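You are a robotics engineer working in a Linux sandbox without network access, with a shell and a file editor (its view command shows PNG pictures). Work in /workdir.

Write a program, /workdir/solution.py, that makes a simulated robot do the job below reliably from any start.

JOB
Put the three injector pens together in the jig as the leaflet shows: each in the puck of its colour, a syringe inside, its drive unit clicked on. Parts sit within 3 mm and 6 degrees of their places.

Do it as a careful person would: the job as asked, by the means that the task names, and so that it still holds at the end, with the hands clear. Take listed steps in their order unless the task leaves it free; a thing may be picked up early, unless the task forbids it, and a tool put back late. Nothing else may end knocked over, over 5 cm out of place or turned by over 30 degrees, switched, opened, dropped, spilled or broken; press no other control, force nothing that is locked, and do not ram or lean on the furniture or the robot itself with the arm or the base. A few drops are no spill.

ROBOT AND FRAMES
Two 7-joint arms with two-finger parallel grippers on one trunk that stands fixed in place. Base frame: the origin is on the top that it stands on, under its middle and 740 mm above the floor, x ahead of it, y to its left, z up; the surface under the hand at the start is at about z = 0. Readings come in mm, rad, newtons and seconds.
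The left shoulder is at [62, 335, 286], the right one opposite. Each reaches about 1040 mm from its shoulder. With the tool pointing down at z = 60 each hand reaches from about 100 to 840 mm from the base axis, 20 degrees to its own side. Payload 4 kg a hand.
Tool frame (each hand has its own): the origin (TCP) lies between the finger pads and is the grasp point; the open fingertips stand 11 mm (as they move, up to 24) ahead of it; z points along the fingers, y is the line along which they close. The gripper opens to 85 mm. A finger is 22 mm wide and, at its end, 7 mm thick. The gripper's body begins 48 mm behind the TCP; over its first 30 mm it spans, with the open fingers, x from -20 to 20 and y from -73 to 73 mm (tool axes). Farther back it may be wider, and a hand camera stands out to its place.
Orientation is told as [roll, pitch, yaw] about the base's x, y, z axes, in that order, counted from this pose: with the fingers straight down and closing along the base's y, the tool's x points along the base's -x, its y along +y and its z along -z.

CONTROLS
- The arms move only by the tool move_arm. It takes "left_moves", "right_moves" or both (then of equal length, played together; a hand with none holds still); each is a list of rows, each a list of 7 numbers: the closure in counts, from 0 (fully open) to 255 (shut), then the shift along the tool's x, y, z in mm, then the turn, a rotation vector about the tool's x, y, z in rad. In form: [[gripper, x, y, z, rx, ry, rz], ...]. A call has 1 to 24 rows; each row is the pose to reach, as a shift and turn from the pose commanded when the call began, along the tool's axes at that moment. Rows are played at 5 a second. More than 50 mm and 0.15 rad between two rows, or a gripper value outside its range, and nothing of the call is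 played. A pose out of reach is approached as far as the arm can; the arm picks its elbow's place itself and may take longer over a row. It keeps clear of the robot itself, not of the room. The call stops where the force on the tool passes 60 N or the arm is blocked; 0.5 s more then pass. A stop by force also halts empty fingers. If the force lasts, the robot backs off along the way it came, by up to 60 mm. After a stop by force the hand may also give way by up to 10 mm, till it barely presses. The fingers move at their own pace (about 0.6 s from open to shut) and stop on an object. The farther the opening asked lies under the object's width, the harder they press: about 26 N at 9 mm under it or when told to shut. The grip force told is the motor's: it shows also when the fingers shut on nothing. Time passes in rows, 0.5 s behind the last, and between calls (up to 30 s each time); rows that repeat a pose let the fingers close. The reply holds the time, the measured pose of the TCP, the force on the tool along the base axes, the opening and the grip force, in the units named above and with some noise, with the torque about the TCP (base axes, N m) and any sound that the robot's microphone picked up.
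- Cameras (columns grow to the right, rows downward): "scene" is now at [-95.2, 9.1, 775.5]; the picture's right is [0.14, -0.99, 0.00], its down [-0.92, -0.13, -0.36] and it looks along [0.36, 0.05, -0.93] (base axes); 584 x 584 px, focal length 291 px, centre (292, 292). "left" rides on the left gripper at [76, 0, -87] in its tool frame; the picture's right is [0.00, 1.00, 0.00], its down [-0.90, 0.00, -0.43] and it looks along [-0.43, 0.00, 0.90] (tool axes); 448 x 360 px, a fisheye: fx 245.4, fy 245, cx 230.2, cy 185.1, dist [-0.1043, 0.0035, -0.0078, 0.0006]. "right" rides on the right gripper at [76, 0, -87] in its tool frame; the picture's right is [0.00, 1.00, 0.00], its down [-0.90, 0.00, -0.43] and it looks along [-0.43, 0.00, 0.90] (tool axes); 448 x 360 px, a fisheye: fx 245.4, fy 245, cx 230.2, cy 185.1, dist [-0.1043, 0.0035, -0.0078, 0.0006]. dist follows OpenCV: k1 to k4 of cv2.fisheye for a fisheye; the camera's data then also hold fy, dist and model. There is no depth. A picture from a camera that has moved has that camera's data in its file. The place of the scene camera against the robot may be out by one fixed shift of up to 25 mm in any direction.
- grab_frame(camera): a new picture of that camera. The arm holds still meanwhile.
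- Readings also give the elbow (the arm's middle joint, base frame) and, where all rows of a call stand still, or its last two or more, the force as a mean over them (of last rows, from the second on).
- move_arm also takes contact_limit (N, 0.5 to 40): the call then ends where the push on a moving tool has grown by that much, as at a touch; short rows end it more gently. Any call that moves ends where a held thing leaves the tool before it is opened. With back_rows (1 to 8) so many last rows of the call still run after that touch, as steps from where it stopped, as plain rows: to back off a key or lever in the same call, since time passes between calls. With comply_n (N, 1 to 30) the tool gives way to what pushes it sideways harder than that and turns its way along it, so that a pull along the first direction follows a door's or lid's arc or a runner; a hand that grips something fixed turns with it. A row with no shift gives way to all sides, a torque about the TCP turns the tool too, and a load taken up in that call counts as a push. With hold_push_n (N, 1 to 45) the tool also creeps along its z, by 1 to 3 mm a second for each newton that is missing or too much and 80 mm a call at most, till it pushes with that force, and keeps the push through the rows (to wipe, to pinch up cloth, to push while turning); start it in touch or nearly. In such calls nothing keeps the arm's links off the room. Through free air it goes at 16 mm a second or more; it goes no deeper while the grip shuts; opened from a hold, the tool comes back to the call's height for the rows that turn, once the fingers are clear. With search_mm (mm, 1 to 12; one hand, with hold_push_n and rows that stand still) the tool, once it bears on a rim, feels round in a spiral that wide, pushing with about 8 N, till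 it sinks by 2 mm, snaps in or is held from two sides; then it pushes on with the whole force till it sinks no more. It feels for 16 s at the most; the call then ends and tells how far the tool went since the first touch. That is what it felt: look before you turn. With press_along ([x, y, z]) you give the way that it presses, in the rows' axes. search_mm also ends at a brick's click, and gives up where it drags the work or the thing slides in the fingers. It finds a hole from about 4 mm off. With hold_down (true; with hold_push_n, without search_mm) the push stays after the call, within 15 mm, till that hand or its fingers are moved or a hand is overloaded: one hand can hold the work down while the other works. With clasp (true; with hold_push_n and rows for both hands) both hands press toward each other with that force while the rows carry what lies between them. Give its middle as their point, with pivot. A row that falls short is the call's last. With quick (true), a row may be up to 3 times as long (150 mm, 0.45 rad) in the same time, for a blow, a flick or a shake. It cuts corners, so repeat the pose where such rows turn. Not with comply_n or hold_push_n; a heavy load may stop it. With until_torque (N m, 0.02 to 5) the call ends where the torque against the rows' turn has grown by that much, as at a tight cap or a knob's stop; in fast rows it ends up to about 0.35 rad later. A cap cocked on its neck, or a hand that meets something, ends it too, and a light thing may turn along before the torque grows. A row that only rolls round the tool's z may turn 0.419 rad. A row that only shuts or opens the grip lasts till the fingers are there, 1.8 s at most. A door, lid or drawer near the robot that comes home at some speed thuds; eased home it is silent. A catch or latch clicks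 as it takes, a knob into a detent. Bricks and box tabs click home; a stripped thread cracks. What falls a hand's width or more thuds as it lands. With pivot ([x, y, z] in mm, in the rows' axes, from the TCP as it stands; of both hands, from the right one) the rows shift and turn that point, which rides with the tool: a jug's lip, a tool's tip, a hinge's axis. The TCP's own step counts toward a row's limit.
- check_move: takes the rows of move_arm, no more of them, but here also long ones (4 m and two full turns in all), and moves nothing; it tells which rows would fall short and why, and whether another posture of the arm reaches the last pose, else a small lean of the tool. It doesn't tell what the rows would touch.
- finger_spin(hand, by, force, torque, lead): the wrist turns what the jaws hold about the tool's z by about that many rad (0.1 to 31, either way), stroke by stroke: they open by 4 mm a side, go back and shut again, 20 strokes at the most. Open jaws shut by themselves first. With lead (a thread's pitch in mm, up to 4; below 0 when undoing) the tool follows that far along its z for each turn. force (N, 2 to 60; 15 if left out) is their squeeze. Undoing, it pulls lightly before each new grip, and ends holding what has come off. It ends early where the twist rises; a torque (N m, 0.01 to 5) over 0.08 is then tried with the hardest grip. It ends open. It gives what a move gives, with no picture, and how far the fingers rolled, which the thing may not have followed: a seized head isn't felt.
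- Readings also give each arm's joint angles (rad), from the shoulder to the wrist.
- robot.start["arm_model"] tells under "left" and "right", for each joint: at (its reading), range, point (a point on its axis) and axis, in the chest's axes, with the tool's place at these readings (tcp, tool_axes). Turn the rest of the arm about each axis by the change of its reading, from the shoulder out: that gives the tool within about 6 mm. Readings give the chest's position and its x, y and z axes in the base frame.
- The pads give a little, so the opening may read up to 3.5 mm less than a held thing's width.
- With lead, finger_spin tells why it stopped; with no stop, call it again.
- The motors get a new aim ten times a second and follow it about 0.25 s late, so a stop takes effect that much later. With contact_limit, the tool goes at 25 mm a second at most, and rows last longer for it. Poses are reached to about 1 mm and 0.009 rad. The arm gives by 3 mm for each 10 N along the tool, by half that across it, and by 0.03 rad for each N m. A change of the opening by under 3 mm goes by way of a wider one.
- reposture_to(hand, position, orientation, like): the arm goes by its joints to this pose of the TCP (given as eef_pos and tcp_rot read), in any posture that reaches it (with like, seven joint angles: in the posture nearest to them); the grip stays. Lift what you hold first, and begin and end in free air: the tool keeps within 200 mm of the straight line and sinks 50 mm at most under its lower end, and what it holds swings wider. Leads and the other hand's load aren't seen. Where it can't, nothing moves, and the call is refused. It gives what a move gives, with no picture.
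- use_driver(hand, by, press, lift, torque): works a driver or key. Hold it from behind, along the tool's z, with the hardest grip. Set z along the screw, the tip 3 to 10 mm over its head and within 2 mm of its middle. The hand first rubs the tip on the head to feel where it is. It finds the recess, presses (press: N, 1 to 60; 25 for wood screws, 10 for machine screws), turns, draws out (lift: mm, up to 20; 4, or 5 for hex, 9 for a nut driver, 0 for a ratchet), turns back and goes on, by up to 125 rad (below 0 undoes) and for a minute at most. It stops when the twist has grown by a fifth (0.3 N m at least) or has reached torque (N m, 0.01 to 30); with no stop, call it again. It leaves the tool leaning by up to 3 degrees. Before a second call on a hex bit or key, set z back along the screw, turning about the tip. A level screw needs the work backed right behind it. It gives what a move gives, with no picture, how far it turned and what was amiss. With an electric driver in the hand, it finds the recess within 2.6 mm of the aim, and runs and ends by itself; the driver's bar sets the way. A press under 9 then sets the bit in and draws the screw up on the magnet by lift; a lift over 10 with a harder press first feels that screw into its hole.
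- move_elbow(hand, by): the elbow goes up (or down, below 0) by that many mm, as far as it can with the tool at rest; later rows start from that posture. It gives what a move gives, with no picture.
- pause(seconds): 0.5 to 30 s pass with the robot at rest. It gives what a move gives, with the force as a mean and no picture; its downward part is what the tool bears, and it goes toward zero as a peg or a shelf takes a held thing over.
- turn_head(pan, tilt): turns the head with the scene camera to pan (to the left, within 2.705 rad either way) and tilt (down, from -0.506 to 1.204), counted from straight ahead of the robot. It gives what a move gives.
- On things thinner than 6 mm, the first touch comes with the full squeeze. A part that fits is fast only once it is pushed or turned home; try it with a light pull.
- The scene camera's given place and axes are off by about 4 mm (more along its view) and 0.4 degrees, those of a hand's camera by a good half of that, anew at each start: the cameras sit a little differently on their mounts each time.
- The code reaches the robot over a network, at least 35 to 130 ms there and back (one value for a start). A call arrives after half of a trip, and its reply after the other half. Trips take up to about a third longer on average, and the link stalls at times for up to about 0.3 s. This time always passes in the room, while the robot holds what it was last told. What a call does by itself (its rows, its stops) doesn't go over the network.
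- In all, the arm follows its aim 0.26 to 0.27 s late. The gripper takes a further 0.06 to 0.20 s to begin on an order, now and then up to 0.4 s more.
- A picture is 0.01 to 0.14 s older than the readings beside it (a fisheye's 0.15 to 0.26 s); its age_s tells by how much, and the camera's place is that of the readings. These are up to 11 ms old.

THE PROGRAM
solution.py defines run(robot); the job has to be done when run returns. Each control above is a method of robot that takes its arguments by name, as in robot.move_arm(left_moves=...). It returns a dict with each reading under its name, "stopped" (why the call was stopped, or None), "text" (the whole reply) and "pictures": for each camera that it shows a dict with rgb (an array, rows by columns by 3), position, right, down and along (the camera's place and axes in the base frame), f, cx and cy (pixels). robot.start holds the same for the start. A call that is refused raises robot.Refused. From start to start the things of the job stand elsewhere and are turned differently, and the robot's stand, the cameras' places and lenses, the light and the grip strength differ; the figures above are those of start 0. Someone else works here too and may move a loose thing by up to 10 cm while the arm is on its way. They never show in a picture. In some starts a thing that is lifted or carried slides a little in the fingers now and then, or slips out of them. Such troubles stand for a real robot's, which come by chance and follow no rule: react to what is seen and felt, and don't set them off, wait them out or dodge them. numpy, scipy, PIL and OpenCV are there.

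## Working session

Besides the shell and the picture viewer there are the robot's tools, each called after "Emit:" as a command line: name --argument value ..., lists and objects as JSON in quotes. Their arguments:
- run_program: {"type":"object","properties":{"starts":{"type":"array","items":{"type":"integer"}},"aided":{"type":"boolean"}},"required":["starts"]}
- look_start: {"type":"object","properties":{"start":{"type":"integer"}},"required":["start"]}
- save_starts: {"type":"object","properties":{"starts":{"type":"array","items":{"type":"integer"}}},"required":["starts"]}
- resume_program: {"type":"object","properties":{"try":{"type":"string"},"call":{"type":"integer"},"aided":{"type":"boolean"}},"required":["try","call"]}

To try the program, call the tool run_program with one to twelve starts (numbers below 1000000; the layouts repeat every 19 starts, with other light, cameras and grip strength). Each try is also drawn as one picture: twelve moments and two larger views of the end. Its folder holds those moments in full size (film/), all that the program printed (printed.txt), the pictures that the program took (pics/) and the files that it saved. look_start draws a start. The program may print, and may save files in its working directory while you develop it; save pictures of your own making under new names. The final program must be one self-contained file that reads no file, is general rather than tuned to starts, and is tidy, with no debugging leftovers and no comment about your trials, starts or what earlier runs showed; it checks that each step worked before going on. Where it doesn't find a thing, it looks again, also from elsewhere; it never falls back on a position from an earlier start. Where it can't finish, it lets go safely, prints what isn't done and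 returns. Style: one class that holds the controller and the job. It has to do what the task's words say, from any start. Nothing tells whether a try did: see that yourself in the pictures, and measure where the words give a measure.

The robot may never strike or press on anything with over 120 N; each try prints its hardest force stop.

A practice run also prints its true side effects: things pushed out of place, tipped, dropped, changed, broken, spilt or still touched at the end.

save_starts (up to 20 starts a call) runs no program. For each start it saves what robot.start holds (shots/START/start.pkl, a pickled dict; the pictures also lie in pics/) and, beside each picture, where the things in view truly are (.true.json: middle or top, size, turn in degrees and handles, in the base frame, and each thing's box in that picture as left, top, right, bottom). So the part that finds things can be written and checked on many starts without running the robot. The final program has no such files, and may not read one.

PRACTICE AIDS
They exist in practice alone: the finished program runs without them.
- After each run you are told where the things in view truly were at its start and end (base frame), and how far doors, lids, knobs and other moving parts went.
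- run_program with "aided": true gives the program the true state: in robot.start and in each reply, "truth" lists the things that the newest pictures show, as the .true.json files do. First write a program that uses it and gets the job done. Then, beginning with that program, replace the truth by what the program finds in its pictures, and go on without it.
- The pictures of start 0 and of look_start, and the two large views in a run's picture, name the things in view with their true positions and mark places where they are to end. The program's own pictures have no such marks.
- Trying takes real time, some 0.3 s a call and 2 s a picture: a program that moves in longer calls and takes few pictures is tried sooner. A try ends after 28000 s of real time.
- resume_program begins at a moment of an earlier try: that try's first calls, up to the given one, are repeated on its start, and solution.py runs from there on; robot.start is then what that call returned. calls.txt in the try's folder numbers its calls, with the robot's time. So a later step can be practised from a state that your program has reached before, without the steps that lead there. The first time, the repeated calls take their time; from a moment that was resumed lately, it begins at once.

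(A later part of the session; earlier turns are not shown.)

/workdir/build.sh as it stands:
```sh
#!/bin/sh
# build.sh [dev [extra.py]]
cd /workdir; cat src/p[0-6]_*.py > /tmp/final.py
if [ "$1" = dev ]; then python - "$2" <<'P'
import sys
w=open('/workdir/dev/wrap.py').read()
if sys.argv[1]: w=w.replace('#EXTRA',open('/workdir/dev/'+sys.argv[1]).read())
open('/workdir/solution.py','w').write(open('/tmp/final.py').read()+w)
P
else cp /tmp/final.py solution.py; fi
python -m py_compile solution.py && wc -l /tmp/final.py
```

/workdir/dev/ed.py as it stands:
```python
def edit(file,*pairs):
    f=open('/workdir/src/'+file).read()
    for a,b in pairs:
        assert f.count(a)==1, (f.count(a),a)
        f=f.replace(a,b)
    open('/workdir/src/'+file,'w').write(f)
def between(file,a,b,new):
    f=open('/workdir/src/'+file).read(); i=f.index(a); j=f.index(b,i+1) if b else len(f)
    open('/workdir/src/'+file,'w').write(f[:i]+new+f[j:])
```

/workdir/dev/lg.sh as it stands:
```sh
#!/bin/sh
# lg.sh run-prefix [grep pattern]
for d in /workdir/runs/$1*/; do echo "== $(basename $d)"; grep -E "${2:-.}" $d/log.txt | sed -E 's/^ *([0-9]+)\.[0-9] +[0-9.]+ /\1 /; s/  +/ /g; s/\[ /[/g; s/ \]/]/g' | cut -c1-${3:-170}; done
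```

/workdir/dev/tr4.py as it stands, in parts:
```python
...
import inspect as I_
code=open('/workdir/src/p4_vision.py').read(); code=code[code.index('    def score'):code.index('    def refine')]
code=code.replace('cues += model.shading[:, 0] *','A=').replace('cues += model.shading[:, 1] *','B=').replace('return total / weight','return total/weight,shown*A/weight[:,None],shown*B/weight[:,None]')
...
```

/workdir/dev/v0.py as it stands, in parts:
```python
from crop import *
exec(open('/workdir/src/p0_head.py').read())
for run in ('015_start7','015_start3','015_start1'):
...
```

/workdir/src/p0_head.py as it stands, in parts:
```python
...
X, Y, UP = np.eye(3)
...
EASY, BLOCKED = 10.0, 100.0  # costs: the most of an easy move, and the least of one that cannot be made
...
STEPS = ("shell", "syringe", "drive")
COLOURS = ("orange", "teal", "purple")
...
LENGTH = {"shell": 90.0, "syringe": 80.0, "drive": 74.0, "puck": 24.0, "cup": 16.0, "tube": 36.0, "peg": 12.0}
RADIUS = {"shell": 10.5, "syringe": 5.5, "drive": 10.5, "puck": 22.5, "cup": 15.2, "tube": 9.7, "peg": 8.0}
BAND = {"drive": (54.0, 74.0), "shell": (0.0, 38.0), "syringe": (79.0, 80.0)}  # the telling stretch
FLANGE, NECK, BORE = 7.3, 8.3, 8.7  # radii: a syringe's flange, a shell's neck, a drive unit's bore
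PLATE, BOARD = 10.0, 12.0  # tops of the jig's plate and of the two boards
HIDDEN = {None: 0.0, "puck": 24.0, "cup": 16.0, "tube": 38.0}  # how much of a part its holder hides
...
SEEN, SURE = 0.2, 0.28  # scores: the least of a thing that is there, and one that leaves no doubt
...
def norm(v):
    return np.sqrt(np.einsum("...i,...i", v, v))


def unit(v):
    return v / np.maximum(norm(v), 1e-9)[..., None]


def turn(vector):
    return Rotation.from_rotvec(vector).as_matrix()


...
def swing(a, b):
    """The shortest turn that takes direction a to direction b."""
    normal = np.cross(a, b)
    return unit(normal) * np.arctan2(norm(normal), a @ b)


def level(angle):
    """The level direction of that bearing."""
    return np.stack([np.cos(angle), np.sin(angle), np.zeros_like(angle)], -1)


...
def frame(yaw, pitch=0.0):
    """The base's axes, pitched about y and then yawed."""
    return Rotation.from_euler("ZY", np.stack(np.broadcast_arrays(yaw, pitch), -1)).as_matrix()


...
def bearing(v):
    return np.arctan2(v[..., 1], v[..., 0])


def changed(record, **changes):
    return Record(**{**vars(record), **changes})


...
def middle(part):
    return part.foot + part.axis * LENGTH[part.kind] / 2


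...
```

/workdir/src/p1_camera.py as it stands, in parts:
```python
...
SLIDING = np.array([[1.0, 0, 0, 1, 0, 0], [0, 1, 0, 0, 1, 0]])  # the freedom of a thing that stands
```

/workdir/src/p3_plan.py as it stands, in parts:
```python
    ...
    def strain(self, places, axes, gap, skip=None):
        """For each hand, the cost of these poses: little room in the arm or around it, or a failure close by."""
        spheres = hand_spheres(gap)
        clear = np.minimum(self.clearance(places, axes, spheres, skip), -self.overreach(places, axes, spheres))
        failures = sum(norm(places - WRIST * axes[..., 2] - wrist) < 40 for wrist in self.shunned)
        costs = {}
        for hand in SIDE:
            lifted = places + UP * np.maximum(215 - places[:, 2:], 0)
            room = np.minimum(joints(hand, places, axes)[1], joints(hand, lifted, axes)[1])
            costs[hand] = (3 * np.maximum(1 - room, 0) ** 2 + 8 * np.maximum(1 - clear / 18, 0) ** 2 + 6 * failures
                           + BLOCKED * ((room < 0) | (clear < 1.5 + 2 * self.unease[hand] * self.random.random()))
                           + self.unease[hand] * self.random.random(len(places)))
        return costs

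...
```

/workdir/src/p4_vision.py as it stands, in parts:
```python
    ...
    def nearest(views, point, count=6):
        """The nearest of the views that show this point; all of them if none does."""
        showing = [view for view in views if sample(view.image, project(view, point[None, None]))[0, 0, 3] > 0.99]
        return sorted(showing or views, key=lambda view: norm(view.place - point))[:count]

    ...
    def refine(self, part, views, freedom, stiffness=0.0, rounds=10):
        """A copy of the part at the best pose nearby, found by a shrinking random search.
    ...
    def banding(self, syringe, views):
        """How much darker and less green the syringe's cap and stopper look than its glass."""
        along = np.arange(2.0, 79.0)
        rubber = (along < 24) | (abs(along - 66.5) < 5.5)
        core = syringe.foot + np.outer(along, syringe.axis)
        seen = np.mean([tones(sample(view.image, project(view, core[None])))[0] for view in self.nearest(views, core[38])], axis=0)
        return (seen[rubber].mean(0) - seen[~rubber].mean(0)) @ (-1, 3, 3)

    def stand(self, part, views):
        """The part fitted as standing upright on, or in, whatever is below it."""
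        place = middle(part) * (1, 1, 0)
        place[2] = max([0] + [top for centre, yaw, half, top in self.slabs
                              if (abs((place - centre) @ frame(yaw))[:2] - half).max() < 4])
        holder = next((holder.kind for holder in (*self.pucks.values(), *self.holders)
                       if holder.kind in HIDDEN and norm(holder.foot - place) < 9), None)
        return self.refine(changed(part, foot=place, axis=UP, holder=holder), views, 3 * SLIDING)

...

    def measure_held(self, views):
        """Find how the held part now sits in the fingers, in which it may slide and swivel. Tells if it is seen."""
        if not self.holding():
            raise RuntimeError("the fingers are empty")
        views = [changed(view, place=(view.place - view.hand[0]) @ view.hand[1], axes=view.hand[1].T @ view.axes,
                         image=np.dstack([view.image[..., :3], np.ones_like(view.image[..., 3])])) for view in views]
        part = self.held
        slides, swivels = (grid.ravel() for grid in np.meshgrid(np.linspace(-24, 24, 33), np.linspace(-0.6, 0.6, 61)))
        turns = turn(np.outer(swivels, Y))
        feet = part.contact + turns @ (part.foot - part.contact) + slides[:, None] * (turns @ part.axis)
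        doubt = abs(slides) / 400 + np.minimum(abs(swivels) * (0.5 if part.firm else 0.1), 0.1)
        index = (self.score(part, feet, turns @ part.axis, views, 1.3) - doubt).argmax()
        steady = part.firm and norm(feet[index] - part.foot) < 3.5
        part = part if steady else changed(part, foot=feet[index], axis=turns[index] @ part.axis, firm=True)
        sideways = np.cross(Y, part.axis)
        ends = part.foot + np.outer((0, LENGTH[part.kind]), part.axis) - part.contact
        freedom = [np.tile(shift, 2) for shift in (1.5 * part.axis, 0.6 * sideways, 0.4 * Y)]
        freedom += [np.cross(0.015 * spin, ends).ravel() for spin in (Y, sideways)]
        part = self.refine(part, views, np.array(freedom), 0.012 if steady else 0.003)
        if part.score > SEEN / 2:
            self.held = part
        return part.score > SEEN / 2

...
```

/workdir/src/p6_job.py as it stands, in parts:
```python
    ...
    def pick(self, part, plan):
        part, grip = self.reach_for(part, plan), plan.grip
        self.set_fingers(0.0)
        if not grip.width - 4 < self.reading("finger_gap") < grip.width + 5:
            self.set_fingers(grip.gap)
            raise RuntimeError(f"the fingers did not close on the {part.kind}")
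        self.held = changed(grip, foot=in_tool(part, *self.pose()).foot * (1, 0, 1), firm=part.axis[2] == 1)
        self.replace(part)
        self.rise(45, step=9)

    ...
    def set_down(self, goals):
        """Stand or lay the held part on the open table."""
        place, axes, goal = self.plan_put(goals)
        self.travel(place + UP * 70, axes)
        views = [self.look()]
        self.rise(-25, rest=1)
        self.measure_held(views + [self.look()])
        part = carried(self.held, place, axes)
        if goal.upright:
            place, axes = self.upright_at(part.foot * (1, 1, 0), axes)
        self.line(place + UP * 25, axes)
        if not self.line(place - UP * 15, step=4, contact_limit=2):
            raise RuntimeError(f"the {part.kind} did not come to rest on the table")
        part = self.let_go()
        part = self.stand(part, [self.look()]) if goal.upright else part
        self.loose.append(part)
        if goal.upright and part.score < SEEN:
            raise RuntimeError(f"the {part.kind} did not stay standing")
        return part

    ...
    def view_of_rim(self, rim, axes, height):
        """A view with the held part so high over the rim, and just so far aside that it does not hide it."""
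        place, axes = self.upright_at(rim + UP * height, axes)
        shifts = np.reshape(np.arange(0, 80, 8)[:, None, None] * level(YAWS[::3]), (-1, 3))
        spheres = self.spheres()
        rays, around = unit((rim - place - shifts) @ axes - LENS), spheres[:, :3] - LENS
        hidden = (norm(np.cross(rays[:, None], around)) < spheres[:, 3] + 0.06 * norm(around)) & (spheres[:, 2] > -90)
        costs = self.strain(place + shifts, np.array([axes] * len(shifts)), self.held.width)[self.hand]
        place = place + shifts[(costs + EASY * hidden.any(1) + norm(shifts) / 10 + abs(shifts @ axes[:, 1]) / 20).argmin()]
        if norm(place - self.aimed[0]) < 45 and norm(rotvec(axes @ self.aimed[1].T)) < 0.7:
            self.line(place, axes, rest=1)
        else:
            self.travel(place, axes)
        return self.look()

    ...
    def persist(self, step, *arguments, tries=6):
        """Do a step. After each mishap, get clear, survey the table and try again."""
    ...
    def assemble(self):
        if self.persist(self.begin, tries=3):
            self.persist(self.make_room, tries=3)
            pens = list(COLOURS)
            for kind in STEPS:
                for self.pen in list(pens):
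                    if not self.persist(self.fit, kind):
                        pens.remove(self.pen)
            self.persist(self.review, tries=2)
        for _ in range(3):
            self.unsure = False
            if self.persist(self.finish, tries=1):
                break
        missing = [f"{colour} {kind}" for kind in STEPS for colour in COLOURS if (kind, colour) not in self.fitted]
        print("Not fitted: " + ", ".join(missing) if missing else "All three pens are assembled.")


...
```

```bash
cd /workdir && rm -rf dev/src_v4 && cp -r src dev/src_v4 && cat > /tmp/e.py <<'E'
import sys; sys.path.insert(0,'dev')
from ed import *
edit('src/p0_head.py',
('''FLANGE, NECK, BORE =''','''SLOPE = {"shell": 0.0, "syringe": 0.035, "drive": 0.0}  # of a lying part, toward its top
FLANGE, NECK, BORE ='''))
between('src/p4_vision.py','    def stand(self, part, views):','    def measure_held(', '''    def surface(self, place, margin=0.0):
        """The height of what is under this place: the table, a board or the jig's plate."""
        return max([0] + [top for centre, yaw, half, top in self.slabs
                          if (abs((place - centre) @ frame(yaw))[:2] - half).max() < margin])

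    def stand(self, part, views):
        """The part fitted as standing on, or in, whatever is below it. In a tube it may lean a little."""
        place = middle(part) * (1, 1, 0) + UP * self.surface(middle(part), 4)
        holder = next((holder.kind for holder in (*self.pucks.values(), *self.holders)
                       if holder.kind in HIDDEN and norm(holder.foot - place) < 9), None)
        erect = self.refine(changed(part, foot=place, axis=UP, holder=holder, settled=True), views, 3 * SLIDING)
        if holder != "tube" or erect.score > SURE:
            return erect
        leaning = self.refine(changed(erect, settled=False), views, np.vstack([SLIDING, 4 * np.eye(6)[3:5]]))
        return leaning if leaning.score > erect.score + 0.06 and leaning.axis[2] > 0.99 else erect

    def lay(self, part, views):
        """The part fitted as lying flat, if it may be so; else as it is."""
        length, slope = LENGTH[part.kind], SLOPE[part.kind]
        under = {self.surface(part.foot + along * part.axis) for along in np.linspace(0, length, 5)}
        if len(under) > 1 or abs(part.axis[2]) > 0.25:
            return part
        ahead, aside = level(bearing(part.axis) + np.array([0, np.pi / 2]))
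        centre = middle(part) * (1, 1, 0) + UP * (under.pop() + RADIUS[part.kind] + 14 * slope)
        axis, freedom = unit(ahead + slope * UP), np.array([[*aside, 0, 0, 0], [0, 0, 0, *aside], [*ahead, *ahead]])
        flat = self.refine(changed(part, foot=centre - axis * length / 2, axis=axis, settled=True), views, 1.5 * freedom)
        return changed(flat, score=part.score) if flat.score > part.score - 0.035 else part

    def fit_freely(self, part, views, spread, stiffness=0.0):
        """The part fitted in all five ways in which it can differ, and then as standing or lying if it seems to."""
        across = turn(swing(UP, part.axis)).T[:2]
        freedom = np.vstack([np.c_[across, 0 * across], np.c_[0 * across, across], np.tile(part.axis, 2)])
        fitted = self.refine(changed(part, settled=False), views, spread * freedom, stiffness, rounds=12)
        if fitted.axis[2] > 0.99 and fitted.foot[2] < 20:
            return self.stand(fitted, views)
        fitted = self.lay(fitted, views)
        if part.kind == "syringe":
            fitted.score += 0.25 * np.clip(self.banding(fitted, views) - 0.2, -0.3, 0.2)
        return fitted

    def measure(self, part, views):
        """The part fitted anew to close views, in the ways in which a resting part can differ."""
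        if part.holder == "tube":
            return self.stand(part, views)
        if part.axis[2] < 1:
            return self.fit_freely(part, views + self.nearest(self.views, middle(part), 3), 1.5, 0.001)
        return self.refine(changed(part, settled=True), views, 3 * SLIDING)

''')
edit('src/p4_vision.py',
('''        doubt = abs(slides) / 400 + np.minimum(abs(swivels) * (0.5 if part.firm else 0.1), 0.1)
''','''        doubt = (np.minimum(abs(slides) / (150 if part.firm else 400), 0.07)
                 + np.minimum(abs(swivels) * (0.5 if part.firm else 0.1), 0.1))
'''))
edit('src/p6_job.py',
('firm=part.axis[2] == 1)','firm=part.settled)'),
('''        place = place + shifts[(costs + EASY * hidden.any(1) + norm(shifts) / 10 + abs(shifts @ axes[:, 1]) / 20).argmin()]
''','''        hidden = hidden.any(1) | (shifts @ axes[:, 0] > 1)
        place = place + shifts[(costs + EASY * hidden + norm(shifts) / 10 + abs(shifts @ axes[:, 1]) / 20).argmin()]
'''),
('place - UP * 15, step=4, contact_limit=2','place - UP * 15, step=2, contact_limit=2'),
('''            pens = list(COLOURS)
            for kind in STEPS:
                for self.pen in list(pens):
                    if not self.persist(self.fit, kind):
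                        pens.remove(self.pen)
''','''            pens = COLOURS
            for kind in STEPS:
                for self.pen in pens * 2:
                    if (kind, self.pen) not in self.fitted:
                        self.persist(self.fit, kind)
                pens = [colour for colour in pens if (kind, colour) in self.fitted]
'''))
edit('src/p3_plan.py',
('clear < 1.5 + 2 * self.unease[hand] * self.random.random()','clear < 1.5 + min(2 * self.unease[hand], 4) * self.random.random()'))
E
python /tmp/e.py && ./build.sh dev && ls -la runs/*/shots.pkl | awk '{print $5, $9}'; dev/lg.sh 024_start4 'no longer|PICK <sy|measure.*<sy' 170 | head -40
```

```text
== 024_start4
541 l PICK <sy [163.6 217.2 52.] s0.41> left gap 35 cost 1.7 pitch -30 contact [0. 0. 7.] s 79 lean 30
545 l measure #70 <sy [162.5 216. 52.] s0.27> d [-1.1 -1.2 0.] err[-2.5 2. 0.] tilt 0/5
548 l measure #71 <sy [163.8 214.5 52.] s0.13> d [1.3 -1.5 0.] err[-1.2 0.5 0.] tilt 0/5
548 l MISHAP fit ('syringe',) orange RuntimeError('the syringe is no longer where it was seen') ['fit', 'fetch', 'advance', 'pick', 'reach_for', 'reach_for']
596 l PICK <sy [163.5 215.1 52.] s0.36> right gap 35 cost 1.9 pitch -15 contact [0. 0. 7.] s 79 lean 15
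625 r measure #82 <sy [163.1 216.4 52.] s0.31> d [-0.4 1.4 0.] err[-1.9 2.4 0.] tilt 0/5
628 r measure #83 <sy [164.2 214.2 52.] s0.18> d [1. -2.3 0.] err[-0.8 0.2 0.] tilt 0/5
628 r MISHAP fit ('syringe',) orange RuntimeError('the syringe is no longer where it was seen') ['fit', 'fetch', 'advance', 'pick', 'reach_for', 'reach_for']
734 l PICK <sy [163.4 215.6 52.] s0.34> left gap 35 cost 2.8 pitch -30 contact [0. 0. 7.] s 79 lean 30
748 l measure #104 <sy [162.3 217.1 52.] s0.29> d [-1.1 1.6 0.] err[-2.7 3.1 0.] tilt 0/5
752 l measure #105 <sy [164.1 214.6 52.] s0.12> d [1.8 -2.5 0.] err[-0.9 0.6 0.] tilt 0/5
752 l MISHAP fit ('syringe',) orange RuntimeError('the syringe is no longer where it was seen') ['fit', 'fetch', 'advance', 'pick', 'reach_for', 'reach_for']
861 r PICK <sy [163.8 215.2 52.] s0.38> right gap 35 cost 2.0 pitch -15 contact [0. 0. 7.] s 79 lean 15
875 r measure #126 <sy [164.6 216.3 52.] s0.29> d [0.8 1.1 0.] err[-0.4 2.3 0.] tilt 0/5
878 r measure #127 <sy [164.5 216.2 52.] s0.31> d [-0.1 -0.2 0.] err[-0.5 2.2 0.] tilt 0/5
901 r PICK <sy [226.8 246.2 52.] s0.44> right gap 35 cost 0.1 pitch 0 contact [0. 0. 7.] s 79 lean 0
904 r measure #132 <sy [227.2 245.8 52.] s0.50> d [0.4 -0.4 0.] err[-0.8 0.8 0.] tilt 0/0
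908 r measure #133 <sy [227.5 245.5 52.] s0.49> d [0.3 -0.3 0.] err[-0.5 0.5 0.] tilt 0/0
934 r PICK <sy [288.9 278.4 52.] s0.40> right gap 35 cost 0.8 pitch 0 contact [0. 0. 7.] s 79 lean 0
937 r measure #138 <sy [289.4 278.2 52.] s0.51> d [0.5 -0.3 0.] err[-0.6 0.2 0.] tilt 0/0
941 r measure #139 <sy [289.3 278.1 52.] s0.49> d [-0.1 -0.1 0.] err[-0.7 0.1 0.] tilt 0/0
1095 l measure #156 <sy [292.3 217.1 18.8] ax(-0.00 -1.00 0.04) s0.33> d [-0. 0. 0.1] err[-0.7 1.1 0.8] tilt 88/88
1099 l measure #157 <sy [292.3 217.1 18.8] ax(-0.01 -1.00 0.04) s0.33> d [0. 0. 0.] err[-0.7 1.1 0.8] tilt 88/88
1126 l PICK <sy [294.2 189.9 18.4] ax(-0.06 -1.00 0.04) s0.30> left gap 18 cost 13.5 pitch -110 contact [6.4 0. 22.4] s 62 lean 24
1145 l measure #161 <sy [294.4 189.9 18.4] ax(-0.07 -1.00 0.01) s0.29> d [0.2 0. 1.1] err[-0.6 1.9 1.4] tilt 89/90
1148 l measure #162 <sy [294.6 189.9 19.5] ax(-0.08 -1.00 -0.02) s0.28> d [0.7 -0.1 2.1] err[-0.4 1.9 2.5] tilt 91/90
1195 l PICK <sy [323.9 381.5 4.6] ax(-0.31 0.94 0.12) s0.32> left gap 25 cost 1.8 pitch 42 contact [7.4 0. 21.] s 50 lean 41
1215 l measure #168 <sy [324.2 381.5 5.2] ax(-0.31 0.95 0.07) s0.29> d [0.4 -0.1 2.5] err[-0.8 -0.5 -0.8] tilt 86/88
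1219 l measure #169 <sy [324.3 381.6 6.] ax(-0.31 0.95 0.06) s0.29> d [0.3 0.2 1.2] err[-0.7 -0.4 -0.] tilt 86/88Traceback (most recent call last):
  File "/tmp/e.py", line 3, in <module>
    edit('src/p0_head.py',
    ~~~~^^^^^^^^^^^^^^^^^^
    ('''FLANGE, NECK, BORE =''','''SLOPE = {"shell": 0.0, "syringe": 0.035, "drive": 0.0}  # of a lying part, toward its top
    ^^^^^^^^^^^^^^^^^^^^^^^^^^^^^^^^^^^^^^^^^^^^^^^^^^^^^^^^^^^^^^^^^^^^^^^^^^^^^^^^^^^^^^^^^^^^^^^^^^^^^^^^^^^^^^^^^^^^^^^^
    FLANGE, NECK, BORE ='''))
    ^^^^^^^^^^^^^^^^^^^^^^^^^
  File "/workdir/dev/ed.py", line 2, in edit
    f=open('/workdir/src/'+file).read()
      ~~~~^^^^^^^^^^^^^^^^^^^^^^
FileNotFoundError: [Errno 2] No such file or directory: '/workdir/src/src/p0_head.py'
```

```bash
cd /workdir && cat dev/ed.py && diff -rq src dev/src_v4; sed -i "s#'src/p#'p#g" /tmp/e.py && python /tmp/e.py && ./build.sh dev && diff -rq src dev/src_v4; ls -la runs/*/shots.pkl | awk '{print $5, $9}'
```

```text
def edit(file,*pairs):
    f=open('/workdir/src/'+file).read()
    for a,b in pairs:
        assert f.count(a)==1, (f.count(a),a)
        f=f.replace(a,b)
    open('/workdir/src/'+file,'w').write(f)
def between(file,a,b,new):
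    f=open('/workdir/src/'+file).read(); i=f.index(a); j=f.index(b,i+1) if b else len(f)
    open('/workdir/src/'+file,'w').write(f[:i]+new+f[j:])
1523 /tmp/final.py
Files src/p0_head.py and dev/src_v4/p0_head.py differ
Files src/p3_plan.py and dev/src_v4/p3_plan.py differ
Files src/p4_vision.py and dev/src_v4/p4_vision.py differ
Files src/p6_job.py and dev/src_v4/p6_job.py differ
486158 runs/003_start0/shots.pkl
5846773 runs/004_start0/shots.pkl
8825805 runs/005_start0/shots.pkl
7766766 runs/006_start0/shots.pkl
7307788 runs/007_start0/shots.pkl
4872552 runs/008_start0/shots.pkl
1462000 runs/010_start18/shots.pkl
28432474 runs/011_start18/shots.pkl
22532862 runs/012_start0/shots.pkl
15208313 runs/013_start0/shots.pkl
11796868 runs/014_start0/shots.pkl
28777270 runs/015_start1/shots.pkl
39552368 runs/015_start7/shots.pkl
974988 runs/017_start0/shots.pkl
487739 runs/018_start0/shots.pkl
34134540 runs/019_start0/shots.pkl
39018714 runs/021_start7/shots.pkl
5 runs/023_start0/shots.pkl
```

Emit:
run_program --starts '[114,115,116,117,118,119,120,121,122,123,124,125]' --aided true

```text
start 114: the program ran to its end; ended at 540 s after 307 calls; force stops 0; side effects: none; picture: runs/025_start114/film.png
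truly, at the start (base frame, mm): orange pen shell middle [286.0, 232.0, 57.0], turned 111.0 degrees; filled pen syringe middle [326.0, 322.0, 52.0], turned 111.0 degrees; teal pen shell middle [221.0, 206.0, 57.0], turned 111.0 degrees; filled pen syringe middle [261.0, 297.0, 52.0], turned 111.0 degrees; purple pen shell middle [352.0, 257.0, 57.0], turned 111.0 degrees; filled pen syringe middle [196.0, 271.0, 52.0], turned 111.0 degrees; orange drive unit middle [151.0, -21.0, 37.0], turned 106.0 degrees; teal drive unit middle [251.0, -147.0, 37.0], turned 139.0 degrees; purple drive unit middle [302.0, -98.0, 47.0], turned 151.0 degrees; leaflet middle [530.0, -5.0, 133.0], turned -92.0 degrees; drive unit board middle [300.0, -230.0, 12.0], turned -90.0 degrees; shell board middle [274.0, 264.0, 24.0], turned -69.0 degrees
truly, at the end (base frame, mm): orange pen shell middle [270.0, 85.0, 55.0], turned 73.0 degrees; filled pen syringe middle [271.0, -85.0, 62.0], turned 144.0 degrees; teal pen shell middle [270.0, 0.0, 55.0], turned 79.0 degrees; purple pen shell middle [270.0, -85.0, 55.0], turned 151.0 degrees; filled pen syringe middle [270.0, 86.0, 62.0], turned 81.0 degrees; orange drive unit middle [270.0, 85.0, 125.0], turned 76.0 degrees; teal drive unit middle [270.0, 0.0, 125.0], turned 139.0 degrees; purple drive unit middle [270.0, -85.0, 125.0], turned 152.0 degrees; spacer sleeve middle [260.0, -795.0, 35.0], turned 90.0 degrees; test vial middle [240.0, 803.0, 39.0], turned 90.0 degrees; spacer sleeve middle [205.0, -795.0, 35.0], turned 90.0 degrees; spacer sleeve middle [260.0, -855.0, 35.0], turned 90.0 degrees; spacer sleeve middle [205.0, -855.0, 35.0], turned 90.0 degrees; spacer board middle [150.0, -825.0, 16.0], turned -90.0 degrees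; shell board middle [273.0, 264.0, 24.0], turned -69.0 degrees
All three pens are assembled.

start 115: the program ran to its end; ended at 518 s after 295 calls; force stops 0; side effects: none; picture: runs/025_start115/film.png
truly, at the start (base frame, mm): orange pen shell middle [315.0, 181.0, 57.0], turned 118.0 degrees; filled pen syringe middle [344.0, 276.0, 52.0], turned 118.0 degrees; teal pen shell middle [253.0, 148.0, 57.0], turned 118.0 degrees; filled pen syringe middle [282.0, 243.0, 52.0], turned 118.0 degrees; purple pen shell middle [376.0, 214.0, 57.0], turned 118.0 degrees; filled pen syringe middle [220.0, 210.0, 52.0], turned 118.0 degrees; orange drive unit middle [484.0, -145.0, 37.0], turned -103.0 degrees; teal drive unit middle [375.0, -91.0, 47.0], turned 9.0 degrees; purple drive unit middle [303.0, -204.0, 37.0], turned -111.0 degrees; leaflet middle [627.0, -55.0, 133.0], turned -88.0 degrees; drive unit board middle [400.0, -280.0, 12.0], turned -90.0 degrees; shell board middle [298.0, 212.0, 24.0], turned -62.0 degrees
truly, at the end (base frame, mm): orange pen shell middle [370.0, 35.0, 55.0], turned 86.0 degrees; teal pen shell middle [370.0, -50.0, 55.0], turned 97.0 degrees; purple pen shell middle [370.0, -135.0, 55.0], turned 68.0 degrees; orange drive unit middle [370.0, 35.0, 125.0], turned -63.0 degrees; teal drive unit middle [370.0, -50.0, 125.0], turned -22.0 degrees; purple drive unit middle [370.0, -135.0, 125.0], turned -92.0 degrees; test vial middle [405.0, 753.0, 39.0], turned 90.0 degrees; test vial middle [470.0, 753.0, 39.0], turned 90.0 degrees; test vial middle [470.0, 815.0, 39.0], turned 90.0 degrees; spacer sleeve middle [360.0, -845.0, 35.0], turned 90.0 degrees; spacer sleeve middle [305.0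, -845.0, 35.0], turned 90.0 degrees; spacer sleeve middle [360.0, -905.0, 35.0], turned 90.0 degrees; spacer sleeve middle [305.0, -905.0, 35.0], turned 90.0 degrees; drive unit board middle [400.0, -280.0, 12.0], turned -90.0 degrees; spacer board middle [250.0, -875.0, 16.0], turned -90.0 degrees
All three pens are assembled.

start 116: the program ran to its end; ended at 459 s after 270 calls; force stops 0; side effects: none; picture: runs/025_start116/film.png
truly, at the start (base frame, mm): orange pen shell middle [307.0, 147.0, 57.0], turned 59.0 degrees; filled pen syringe middle [403.0, 172.0, 52.0], turned 59.0 degrees; teal pen shell middle [246.0, 183.0, 57.0], turned 59.0 degrees; filled pen syringe middle [342.0, 208.0, 52.0], turned 59.0 degrees; purple pen shell middle [367.0, 112.0, 57.0], turned 59.0 degrees; filled pen syringe middle [282.0, 243.0, 52.0], turned 59.0 degrees; orange drive unit middle [228.0, -122.0, 37.0], turned 8.0 degrees; teal drive unit middle [405.0, -147.0, 37.0], turned -5.0 degrees; purple drive unit middle [388.0, -232.0, 37.0], turned -154.0 degrees; shell board middle [324.0, 177.0, 24.0], turned -121.0 degrees; leaflet middle [575.0, -108.0, 133.0], turned -89.0 degrees; drive unit board middle [350.0, -330.0, 12.0], turned -90.0 degrees
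truly, at the end (base frame, mm): orange pen shell middle [320.0, -15.0, 55.0], turned 40.0 degrees; teal pen shell middle [320.0, -100.0, 55.0], turned 42.0 degrees; purple pen shell middle [320.0, -185.0, 55.0], turned 30.0 degrees; orange drive unit middle [320.0, -15.0, 125.0], turned 28.0 degrees; teal drive unit middle [320.0, -100.0, 125.0], turned -5.0 degrees; purple drive unit middle [320.0, -185.0, 125.0], turned -155.0 degrees; test vial middle [355.0, 703.0, 39.0], turned 90.0 degrees; test vial middle [420.0, 703.0, 39.0], turned 90.0 degrees; test vial middle [290.0, 703.0, 39.0], turned 90.0 degrees; test vial middle [420.0, 765.0, 39.0], turned 90.0 degrees; drive unit board middle [350.0, -330.0, 12.0], turned -90.0 degrees; spacer sleeve middle [310.0, -895.0, 35.0], turned 90.0 degrees; spacer sleeve middle [255.0, -895.0, 35.0], turned 90.0 degrees
All three pens are assembled.

start 117: the program ran to its end; ended at 603 s after 356 calls; force stops 0; side effects: none; picture: runs/025_start117/film.png
truly, at the start (base frame, mm): orange pen shell middle [299.0, 253.0, 57.0], turned 81.0 degrees; filled pen syringe middle [379.0, 311.0, 52.0], turned 81.0 degrees; teal pen shell middle [230.0, 263.0, 57.0], turned 81.0 degrees; filled pen syringe middle [310.0, 322.0, 52.0], turned 81.0 degrees; purple pen shell middle [369.0, 242.0, 57.0], turned 81.0 degrees; filled pen syringe middle [241.0, 332.0, 52.0], turned 81.0 degrees; orange drive unit middle [417.0, -321.0, 10.0], turned -160.0 degrees; teal drive unit middle [337.0, 55.0, 47.0], turned 22.0 degrees; purple drive unit middle [242.0, 84.0, 37.0], turned -74.0 degrees; leaflet middle [580.0, -36.0, 133.0], turned -90.0 degrees; shell board middle [305.0, 287.0, 24.0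], turned -99.0 degrees; drive unit board middle [309.0, -237.0, 12.0], turned -93.0 degrees; test vial middle [420.0, 803.0, 39.0], turned 90.0 degrees
truly, at the end (base frame, mm): orange pen shell middle [320.0, 85.0, 55.0], turned 70.0 degrees; teal pen shell middle [320.0, 0.0, 55.0], turned 51.0 degrees; purple pen shell middle [320.0, -85.0, 55.0], turned 64.0 degrees; orange drive unit middle [320.0, 85.0, 125.0], turned 149.0 degrees; teal drive unit middle [320.0, 0.0, 125.0], turned -8.0 degrees; purple drive unit middle [320.0, -85.0, 125.0], turned -45.0 degrees; test vial middle [355.0, 803.0, 39.0], turned 90.0 degrees; test vial middle [420.0, 803.0, 39.0], turned 90.0 degrees; spacer sleeve middle [310.0, -795.0, 35.0], turned 90.0 degrees; test vial middle [290.0, 803.0, 39.0], turned 90.0 degrees; spacer sleeve middle [255.0, -795.0, 35.0], turned 90.0 degrees; spacer sleeve middle [310.0, -855.0, 35.0], turned 90.0 degrees; test vial middle [355.0, 865.0, 39.0], turned 90.0 degrees; test vial middle [420.0, 865.0, 39.0], turned 90.0 degrees; spacer sleeve middle [255.0, -855.0, 35.0], turned 90.0 degrees; spacer board middle [200.0, -825.0, 16.0], turned -90.0 degrees
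All three pens are assembled.

start 118: the program ran to its end; ended at 513 s after 302 calls; force stops 0; side effects: none; picture: runs/025_start118/film.png
truly, at the start (base frame, mm): orange pen shell middle [260.0, 183.0, 57.0], turned 117.0 degrees; filled pen syringe middle [290.0, 277.0, 52.0], turned 117.0 degrees; teal pen shell middle [198.0, 151.0, 57.0], turned 117.0 degrees; filled pen syringe middle [228.0, 245.0, 52.0], turned 117.0 degrees; purple pen shell middle [322.0, 215.0, 57.0], turned 117.0 degrees; filled pen syringe middle [166.0, 213.0, 52.0], turned 117.0 degrees; orange drive unit middle [308.0, -49.0, 47.0], turned -44.0 degrees; teal drive unit middle [239.0, 26.0, 37.0], turned 97.0 degrees; purple drive unit middle [271.0, -239.0, 49.0], turned -125.0 degrees; leaflet middle [485.0, 138.0, 133.0], turned -90.0 degrees; drive unit board middle [238.0, -254.0, 12.0], turned -119.0 degrees; shell board middle [244.0, 214.0, 24.0], turned -63.0 degrees
truly, at the end (base frame, mm): orange pen shell middle [320.0, 85.0, 55.0], turned 86.0 degrees; teal pen shell middle [320.0, 1.0, 55.0], turned 87.0 degrees; purple pen shell middle [320.0, -85.0, 55.0], turned 88.0 degrees; orange drive unit middle [320.0, 85.0, 125.0], turned -94.0 degrees; teal drive unit middle [320.0, 1.0, 125.0], turned 67.0 degrees; purple drive unit middle [320.0, -85.0, 125.0], turned -114.0 degrees; test vial middle [355.0, 803.0, 39.0], turned 90.0 degrees; spacer sleeve middle [310.0, -795.0, 35.0], turned 90.0 degrees; test vial middle [420.0, 803.0, 39.0], turned 90.0 degrees; test vial middle [290.0, 803.0, 39.0], turned 90.0 degrees; spacer sleeve middle [255.0, -795.0, 35.0], turned 90.0 degrees; spacer sleeve middle [310.0, -855.0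, 35.0], turned 90.0 degrees; test vial middle [355.0, 865.0, 39.0], turned 90.0 degrees; test vial middle [420.0, 865.0, 39.0], turned 90.0 degrees; test vial middle [290.0, 865.0, 39.0], turned 90.0 degrees; spacer sleeve middle [255.0, -855.0, 35.0], turned 90.0 degrees
All three pens are assembled.

start 119: the program ran to its end; ended at 499 s after 287 calls; force stops 0; side effects: none; picture: runs/025_start119/film.png
truly, at the start (base frame, mm): orange pen shell middle [237.0, 208.0, 57.0], turned 97.0 degrees; filled pen syringe middle [299.0, 285.0, 52.0], turned 97.0 degrees; teal pen shell middle [168.0, 200.0, 57.0], turned 97.0 degrees; filled pen syringe middle [229.0, 277.0, 52.0], turned 97.0 degrees; purple pen shell middle [307.0, 216.0, 57.0], turned 97.0 degrees; filled pen syringe middle [159.0, 269.0, 52.0], turned 97.0 degrees; orange drive unit middle [303.0, -180.0, 49.0], turned -132.0 degrees; teal drive unit middle [307.0, -96.0, 37.0], turned -50.0 degrees; purple drive unit middle [350.0, -4.0, 37.0], turned -180.0 degrees; leaflet middle [484.0, 0.0, 133.0], turned -90.0 degrees; drive unit board middle [219.0, -196.0, 12.0], turned -90.0 degrees; shell board middle [233.0, 243.0, 24.0], turned -83.0 degrees
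truly, at the end (base frame, mm): orange pen shell middle [220.0, 85.0, 55.0], turned 73.0 degrees; filled pen syringe middle [220.0, -85.0, 62.0], turned 160.0 degrees; teal pen shell middle [220.0, 0.0, 55.0], turned 72.0 degrees; filled pen syringe middle [220.0, 0.0, 62.0], turned 75.0 degrees; purple pen shell middle [220.0, -85.0, 55.0], turned 119.0 degrees; filled pen syringe middle [221.0, 85.0, 62.0], turned 70.0 degrees; orange drive unit middle [220.0, 85.0, 125.0], turned -102.0 degrees; teal drive unit middle [220.0, 0.0, 125.0], turned -40.0 degrees; purple drive unit middle [220.0, -85.0, 125.0], turned -180.0 degrees; spacer sleeve middle [210.0, -795.0, 35.0], turned 90.0 degrees; test vial middle [190.0, 803.0, 39.0], turned 90.0 degrees; spacer sleeve middle [155.0, -795.0, 35.0], turned 90.0 degrees; spacer sleeve middle [210.0, -855.0, 35.0], turned 90.0 degrees; test vial middle [190.0, 865.0, 39.0], turned 90.0 degrees; spacer sleeve middle [155.0, -855.0, 35.0], turned 90.0 degrees
All three pens are assembled.

start 120: the program ran to its end; ended at 504 s after 305 calls; force stops 0; side effects: none; picture: runs/025_start120/film.png
truly, at the start (base frame, mm): orange pen shell middle [280.0, 252.0, 57.0], turned 86.0 degrees; filled pen syringe middle [355.0, 317.0, 52.0], turned 86.0 degrees; teal pen shell middle [210.0, 258.0, 57.0], turned 86.0 degrees; filled pen syringe middle [285.0, 322.0, 52.0], turned 86.0 degrees; purple pen shell middle [349.0, 247.0, 57.0], turned 86.0 degrees; filled pen syringe middle [215.0, 328.0, 52.0], turned 86.0 degrees; orange drive unit middle [293.0, -251.0, 49.0], turned -131.0 degrees; teal drive unit middle [351.0, -248.0, 37.0], turned 115.0 degrees; purple drive unit middle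 [344.0, 16.0, 37.0], turned 130.0 degrees; leaflet middle [519.0, 100.0, 133.0], turned -86.0 degrees; shell board middle [282.0, 287.0, 24.0], turned -94.0 degrees; drive unit board middle [208.0, -220.0, 12.0], turned -103.0 degrees
truly, at the end (base frame, mm): orange pen shell middle [270.0, 135.0, 55.0], turned 49.0 degrees; teal pen shell middle [270.0, 50.0, 55.0], turned 45.0 degrees; purple pen shell middle [270.0, -35.0, 55.0], turned 40.0 degrees; orange drive unit middle [270.0, 135.0, 125.0], turned -101.0 degrees; teal drive unit middle [270.0, 50.0, 125.0], turned 125.0 degrees; purple drive unit middle [270.0, -35.0, 125.0], turned 121.0 degrees; spacer sleeve middle [260.0, -745.0, 35.0], turned 90.0 degrees; spacer sleeve middle [205.0, -745.0, 35.0], turned 90.0 degrees; spacer sleeve middle [260.0, -805.0, 35.0], turned 90.0 degrees; test vial middle [370.0, 853.0, 39.0], turned 90.0 degrees; test vial middle [305.0, 853.0, 39.0], turned 90.0 degrees; spacer sleeve middle [205.0, -805.0, 35.0], turned 90.0 degrees; test vial middle [240.0, 853.0, 39.0], turned 90.0 degrees; spacer board middle [150.0, -775.0, 16.0], turned -90.0 degrees; test vial middle [370.0, 915.0, 39.0], turned 90.0 degrees; shell board middle [283.0, 288.0, 24.0], turned -94.0 degrees
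All three pens are assembled.

start 121: the program ran to its end; ended at 769 s after 380 calls; force stops 0; side effects: none; picture: runs/025_start121/film.png
truly, at the start (base frame, mm): orange pen shell middle [284.0, 234.0, 57.0], turned 112.0 degrees; filled pen syringe middle [322.0, 326.0, 52.0], turned 112.0 degrees; teal pen shell middle [219.0, 208.0, 57.0], turned 112.0 degrees; filled pen syringe middle [257.0, 299.0, 52.0], turned 112.0 degrees; purple pen shell middle [348.0, 261.0, 57.0], turned 112.0 degrees; filled pen syringe middle [192.0, 272.0, 52.0], turned 112.0 degrees; orange drive unit middle [426.0, -234.0, 49.0], turned 175.0 degrees; teal drive unit middle [497.0, 150.0, 37.0], turned 24.0 degrees; purple drive unit middle [317.0, -114.0, 16.0], turned -152.0 degrees; leaflet middle [626.0, 64.0, 133.0], turned -90.0 degrees; drive unit board middle [376.0, -196.0, 12.0], turned -96.0 degrees; shell board middle [270.0, 267.0, 24.0], turned -68.0 degrees
truly, at the end (base frame, mm): orange pen shell middle [370.0, 135.0, 55.0], turned 95.0 degrees; teal pen shell middle [370.0, 50.0, 55.0], turned 74.0 degrees; purple pen shell middle [370.0, -35.0, 55.0], turned 103.0 degrees; orange drive unit middle [370.0, 135.0, 125.0], turned -125.0 degrees; teal drive unit middle [370.0, 50.0, 125.0], turned 33.0 degrees; purple drive unit middle [370.0, -35.0, 125.0], turned 163.0 degrees; spacer sleeve middle [360.0, -745.0, 35.0], turned 90.0 degrees; spacer sleeve middle [305.0, -745.0, 35.0], turned 90.0 degrees; spacer sleeve middle [360.0, -805.0, 35.0], turned 90.0 degrees; spacer sleeve middle [305.0, -805.0, 35.0], turned 90.0 degrees; spacer board middle [250.0, -775.0, 16.0], turned -90.0 degrees; test vial middle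 [470.0, 853.0, 39.0], turned 90.0 degrees; shell board middle [271.0, 266.0, 24.0], turned -67.0 degrees
Mishap: no syringe is seen
All three pens are assembled.

start 122: the program ran to its end; ended at 590 s after 322 calls; force stops 0; side effects: none; picture: runs/025_start122/film.png
truly, at the start (base frame, mm): orange pen shell middle [303.0, 218.0, 57.0], turned 120.0 degrees; filled pen syringe middle [328.0, 314.0, 52.0], turned 120.0 degrees; teal pen shell middle [242.0, 183.0, 57.0], turned 120.0 degrees; filled pen syringe middle [268.0, 279.0, 52.0], turned 120.0 degrees; purple pen shell middle [363.0, 253.0, 57.0], turned 120.0 degrees; filled pen syringe middle [207.0, 244.0, 52.0], turned 120.0 degrees; orange drive unit middle [265.0, -216.0, 37.0], turned 52.0 degrees; teal drive unit middle [402.0, 54.0, 37.0], turned 76.0 degrees; purple drive unit middle [323.0, -254.0, 10.0], turned -8.0 degrees; leaflet middle [529.0, -50.0, 133.0], turned -90.0 degrees; shell board middle [285.0, 248.0, 24.0], turned -60.0 degrees; drive unit board middle [288.0, -327.0, 12.0], turned -98.0 degrees
truly, at the end (base frame, mm): orange pen shell middle [270.0, 35.0, 55.0], turned 100.0 degrees; teal pen shell middle [270.0, -50.0, 55.0], turned 90.0 degrees; purple pen shell middle [270.0, -135.0, 55.0], turned 180.0 degrees; orange drive unit middle [270.0, 35.0, 125.0], turned 82.0 degrees; teal drive unit middle [270.0, -50.0, 125.0], turned 66.0 degrees; purple drive unit middle [270.0, -135.0, 125.0], turned 169.0 degrees; test vial middle [370.0, 753.0, 39.0], turned 90.0 degrees; spacer sleeve middle [260.0, -845.0, 35.0], turned 90.0 degrees; drive unit board middle [288.0, -327.0, 12.0], turned -98.0 degrees; spacer sleeve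 middle [205.0, -845.0, 35.0], turned 90.0 degrees; spacer sleeve middle [260.0, -905.0, 35.0], turned 90.0 degrees; spacer sleeve middle [205.0, -905.0, 35.0], turned 90.0 degrees
All three pens are assembled.

start 123: the program ran to its end; ended at 658 s after 369 calls; force stops 0; side effects: none; picture: runs/025_start123/film.png
truly, at the start (base frame, mm): orange pen shell middle [329.0, 244.0, 57.0], turned 120.0 degrees; filled pen syringe middle [356.0, 339.0, 52.0], turned 120.0 degrees; teal pen shell middle [269.0, 209.0, 57.0], turned 120.0 degrees; filled pen syringe middle [295.0, 304.0, 52.0], turned 120.0 degrees; purple pen shell middle [390.0, 278.0, 57.0], turned 120.0 degrees; filled pen syringe middle [234.0, 270.0, 52.0], turned 120.0 degrees; orange drive unit middle [397.0, -91.0, 10.0], turned -89.0 degrees; teal drive unit middle [251.0, -61.0, 37.0], turned 157.0 degrees; purple drive unit middle [248.0, -309.0, 37.0], turned -31.0 degrees; leaflet middle [577.0, 72.0, 133.0], turned -87.0 degrees; shell board middle [312.0, 274.0, 24.0], turned -60.0 degrees; drive unit board middle [350.0, -230.0, 12.0], turned -90.0 degrees
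truly, at the end (base frame, mm): orange pen shell middle [320.0, 85.0, 55.0], turned 104.0 degrees; teal pen shell middle [320.0, 0.0, 55.0], turned 128.0 degrees; purple pen shell middle [320.0, -85.0, 55.0], turned 79.0 degrees; orange drive unit middle [320.0, 85.0, 125.0], turned -111.0 degrees; teal drive unit middle [320.0, 0.0, 125.0], turned -173.0 degrees; purple drive unit middle [320.0, -85.0, 125.0], turned -11.0 degrees; test vial middle [355.0, 803.0, 39.0], turned 90.0 degrees; spacer sleeve middle [310.0, -795.0, 35.0], turned 90.0 degrees; test vial middle [420.0, 803.0, 39.0], turned 90.0 degrees; test vial middle [290.0, 803.0, 39.0], turned 90.0 degrees; spacer sleeve middle [255.0, -795.0, 35.0], turned 90.0 degrees; spacer sleeve middle [310.0, -855.0, 35.0], turned 90.0 degrees; test vial middle [420.0, 865.0, 39.0], turned 90.0 degrees; test vial middle [290.0, 865.0, 39.0], turned 90.0 degrees; spacer sleeve middle [255.0, -855.0, 35.0], turned 90.0 degrees; spacer board middle [200.0, -825.0, 16.0], turned -90.0 degrees
All three pens are assembled.

start 124: the program ran to its end; ended at 506 s after 284 calls; force stops 0; side effects: none; picture: runs/025_start124/film.png
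truly, at the start (base frame, mm): orange pen shell middle [289.0, 153.0, 57.0], turned 115.0 degrees; filled pen syringe middle [323.0, 247.0, 52.0], turned 115.0 degrees; teal pen shell middle [226.0, 123.0, 57.0], turned 115.0 degrees; filled pen syringe middle [259.0, 217.0, 52.0], turned 115.0 degrees; purple pen shell middle [353.0, 183.0, 57.0], turned 115.0 degrees; filled pen syringe middle [196.0, 187.0, 52.0], turned 115.0 degrees; orange drive unit middle [181.0, -233.0, 37.0], turned 40.0 degrees; teal drive unit middle [401.0, -254.0, 37.0], turned 172.0 degrees; purple drive unit middle [236.0, -219.0, 37.0], turned -168.0 degrees; leaflet middle [560.0, -14.0, 133.0], turned -94.0 degrees; shell board middle [274.0, 185.0, 24.0], turned -65.0 degrees; drive unit board middle [350.0, -330.0, 12.0], turned -90.0 degrees
truly, at the end (base frame, mm): orange pen shell middle [320.0, -15.0, 55.0], turned 85.0 degrees; teal pen shell middle [320.0, -100.0, 55.0], turned 104.0 degrees; purple pen shell middle [320.0, -185.0, 55.0], turned 88.0 degrees; orange drive unit middle [320.0, -15.0, 125.0], turned 80.0 degrees; teal drive unit middle [320.0, -100.0, 125.0], turned 172.0 degrees; purple drive unit middle [320.0, -185.0, 125.0], turned -149.0 degrees; test vial middle [420.0, 703.0, 39.0], turned 90.0 degrees; drive unit board middle [350.0, -330.0, 12.0], turned -90.0 degrees; spacer sleeve middle [310.0, -895.0, 35.0], turned 90.0 degrees; spacer sleeve middle [255.0, -895.0, 35.0], turned 90.0 degrees
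All three pens are assembled.

start 125: the program ran to its end; ended at 521 s after 303 calls; force stops 0; side effects: none; picture: runs/025_start125/film.png
truly, at the start (base frame, mm): orange pen shell middle [255.0, 221.0, 57.0], turned 105.0 degrees; filled pen syringe middle [303.0, 307.0, 52.0], turned 105.0 degrees; teal pen shell middle [187.0, 203.0, 57.0], turned 105.0 degrees; filled pen syringe middle [236.0, 289.0, 52.0], turned 105.0 degrees; purple pen shell middle [322.0, 240.0, 57.0], turned 105.0 degrees; filled pen syringe middle [168.0, 270.0, 52.0], turned 105.0 degrees; orange drive unit middle [222.0, -11.0, 47.0], turned 100.0 degrees; teal drive unit middle [270.0, -348.0, 37.0], turned 10.0 degrees; purple drive unit middle [297.0, -80.0, 37.0], turned 162.0 degrees; leaflet middle [473.0, -78.0, 133.0], turned -89.0 degrees; drive unit board middle [250.0, -280.0, 12.0], turned -90.0 degrees; shell board middle [245.0, 255.0, 24.0], turned -75.0 degrees
truly, at the end (base frame, mm): orange pen shell middle [220.0, 35.0, 55.0], turned 86.0 degrees; filled pen syringe middle [219.0, -135.0, 62.0], turned -157.0 degrees; teal pen shell middle [220.0, -50.0, 55.0], turned 72.0 degrees; purple pen shell middle [220.0, -135.0, 55.0], turned 176.0 degrees; filled pen syringe middle [220.0, 34.0, 62.0], turned 80.0 degrees; orange drive unit middle [220.0, 35.0, 125.0], turned 121.0 degrees; teal drive unit middle [220.0, -50.0, 125.0], turned 80.0 degrees; purple drive unit middle [220.0, -135.0, 125.0], turned 151.0 degrees; test vial middle [320.0, 753.0, 39.0], turned 90.0 degrees; test vial middle [255.0, 753.0, 39.0], turned 90.0 degrees; test vial middle [320.0, 815.0, 39.0], turned 90.0 degrees; test vial middle [190.0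, 753.0, 39.0], turned 90.0 degrees; test vial middle [255.0, 815.0, 39.0], turned 90.0 degrees; test vial middle [190.0, 815.0, 39.0], turned 90.0 degrees; spacer sleeve middle [210.0, -845.0, 35.0], turned 90.0 degrees; spacer sleeve middle [155.0, -845.0, 35.0], turned 90.0 degrees
All three pens are assembled.
```

```bash
cd /workdir && dev/lg.sh 025_start121 'SURVEY|find_parts|MISHAP|      ' 260 | head -40; for d in runs/025*; do echo $d $(grep -c 'PICK' $d/log.txt) $(grep -c 'NOT SEEN' $d/log.txt) $(grep -c -- '-> False' $d/log.txt) $(grep -c 'thud' $d/log.txt) $(grep -c 'feed' $d/log.txt) $(tail -1 $d/log.txt); done
```

```text
== 025_start121
125 l find_parts 0 9 <pdr [318.8 -114.1 17.3] ax(0.07 0.98 -0.21) s0.48> <sy [525.7 -52.8 6.] ax(-0.02 -1.00 0.03) s0.21>
169 l find_parts 0 9 <pdr [318.4 -114.5 16.9] ax(0.07 0.99 -0.16) s0.48> <sy [525.5 -53. 6.] ax(-0.02 -1.00 0.03) s0.20>
208 l find_parts 0 9 <pdr [318.4 -114.5 16.8] ax(0.07 0.99 -0.14) s0.48> <sy [536.4 -112.1 6.] ax(0.03 -1.00 0.03) s0.13>
258 r find_parts 0 9 <pdr [318.4 -114.4 16.8] ax(0.07 0.99 -0.14) s0.48> <sy [525.6 93.3 6.] ax(-0.04 1.00 0.03) s0.15>
300 r find_parts 0 8 <pdr [318.4 -114.4 16.8] ax(0.07 0.99 -0.14) s0.48>
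300 r SURVEY #0-32 leaflet [532.5 65.] 1 wall 725.0 slabs [371.9 51.1]-90 [272.5 265.]23 [380. -195.]175 fitted 0
300 r pdr 0.48 [318. -114. 17.] err[1.4 -0.4 0.8] tilt 98/100 | odr 0.42 ok | tdr 0.41 ok | sy 0.38 ok | osh 0.34 ok | psh 0.34 ok | sy 0.33 ok | tsh 0.32 ok |
536 r MISHAP fit ('syringe',) purple RuntimeError('no syringe is seen') ['fit', 'fetch']
584 r find_parts 5 4
584 r find_parts 5 4
584 r SURVEY #67-77 leaflet [532.5 67.5] 0 wall 722.5 slabs [371.9 51.1]-90 [272.5 265.]23 [380. -195.]174 fitted 5
584 r tdr 0.42 ok | odr 0.37 ok | pdr 0.34 ok | sy 0.29 ok |
runs/025_start114 10 0 0 0 6 539.7 45.7 r END 9
runs/025_start115 10 0 0 0 6 518.3 46.7 r END 9
runs/025_start116 9 0 0 0 6 459.4 44.3 l END 9
runs/025_start117 11 0 0 0 6 602.7 61.2 l END 9
runs/025_start118 10 0 0 0 6 512.6 46.0 l END 9
runs/025_start119 9 0 0 0 6 499.4 48.0 r END 9
runs/025_start120 9 0 2 0 8 504.1 44.9 l END 9
runs/025_start121 10 0 0 0 6 768.7 141.2 r END 9
runs/025_start122 10 0 0 0 6 590.3 60.5 l END 9
runs/025_start123 11 0 0 0 6 657.9 72.0 l END 9
runs/025_start124 9 0 0 0 6 506.4 43.7 l END 9
runs/025_start125 10 0 0 0 6 521.2 47.6 r END 9
```

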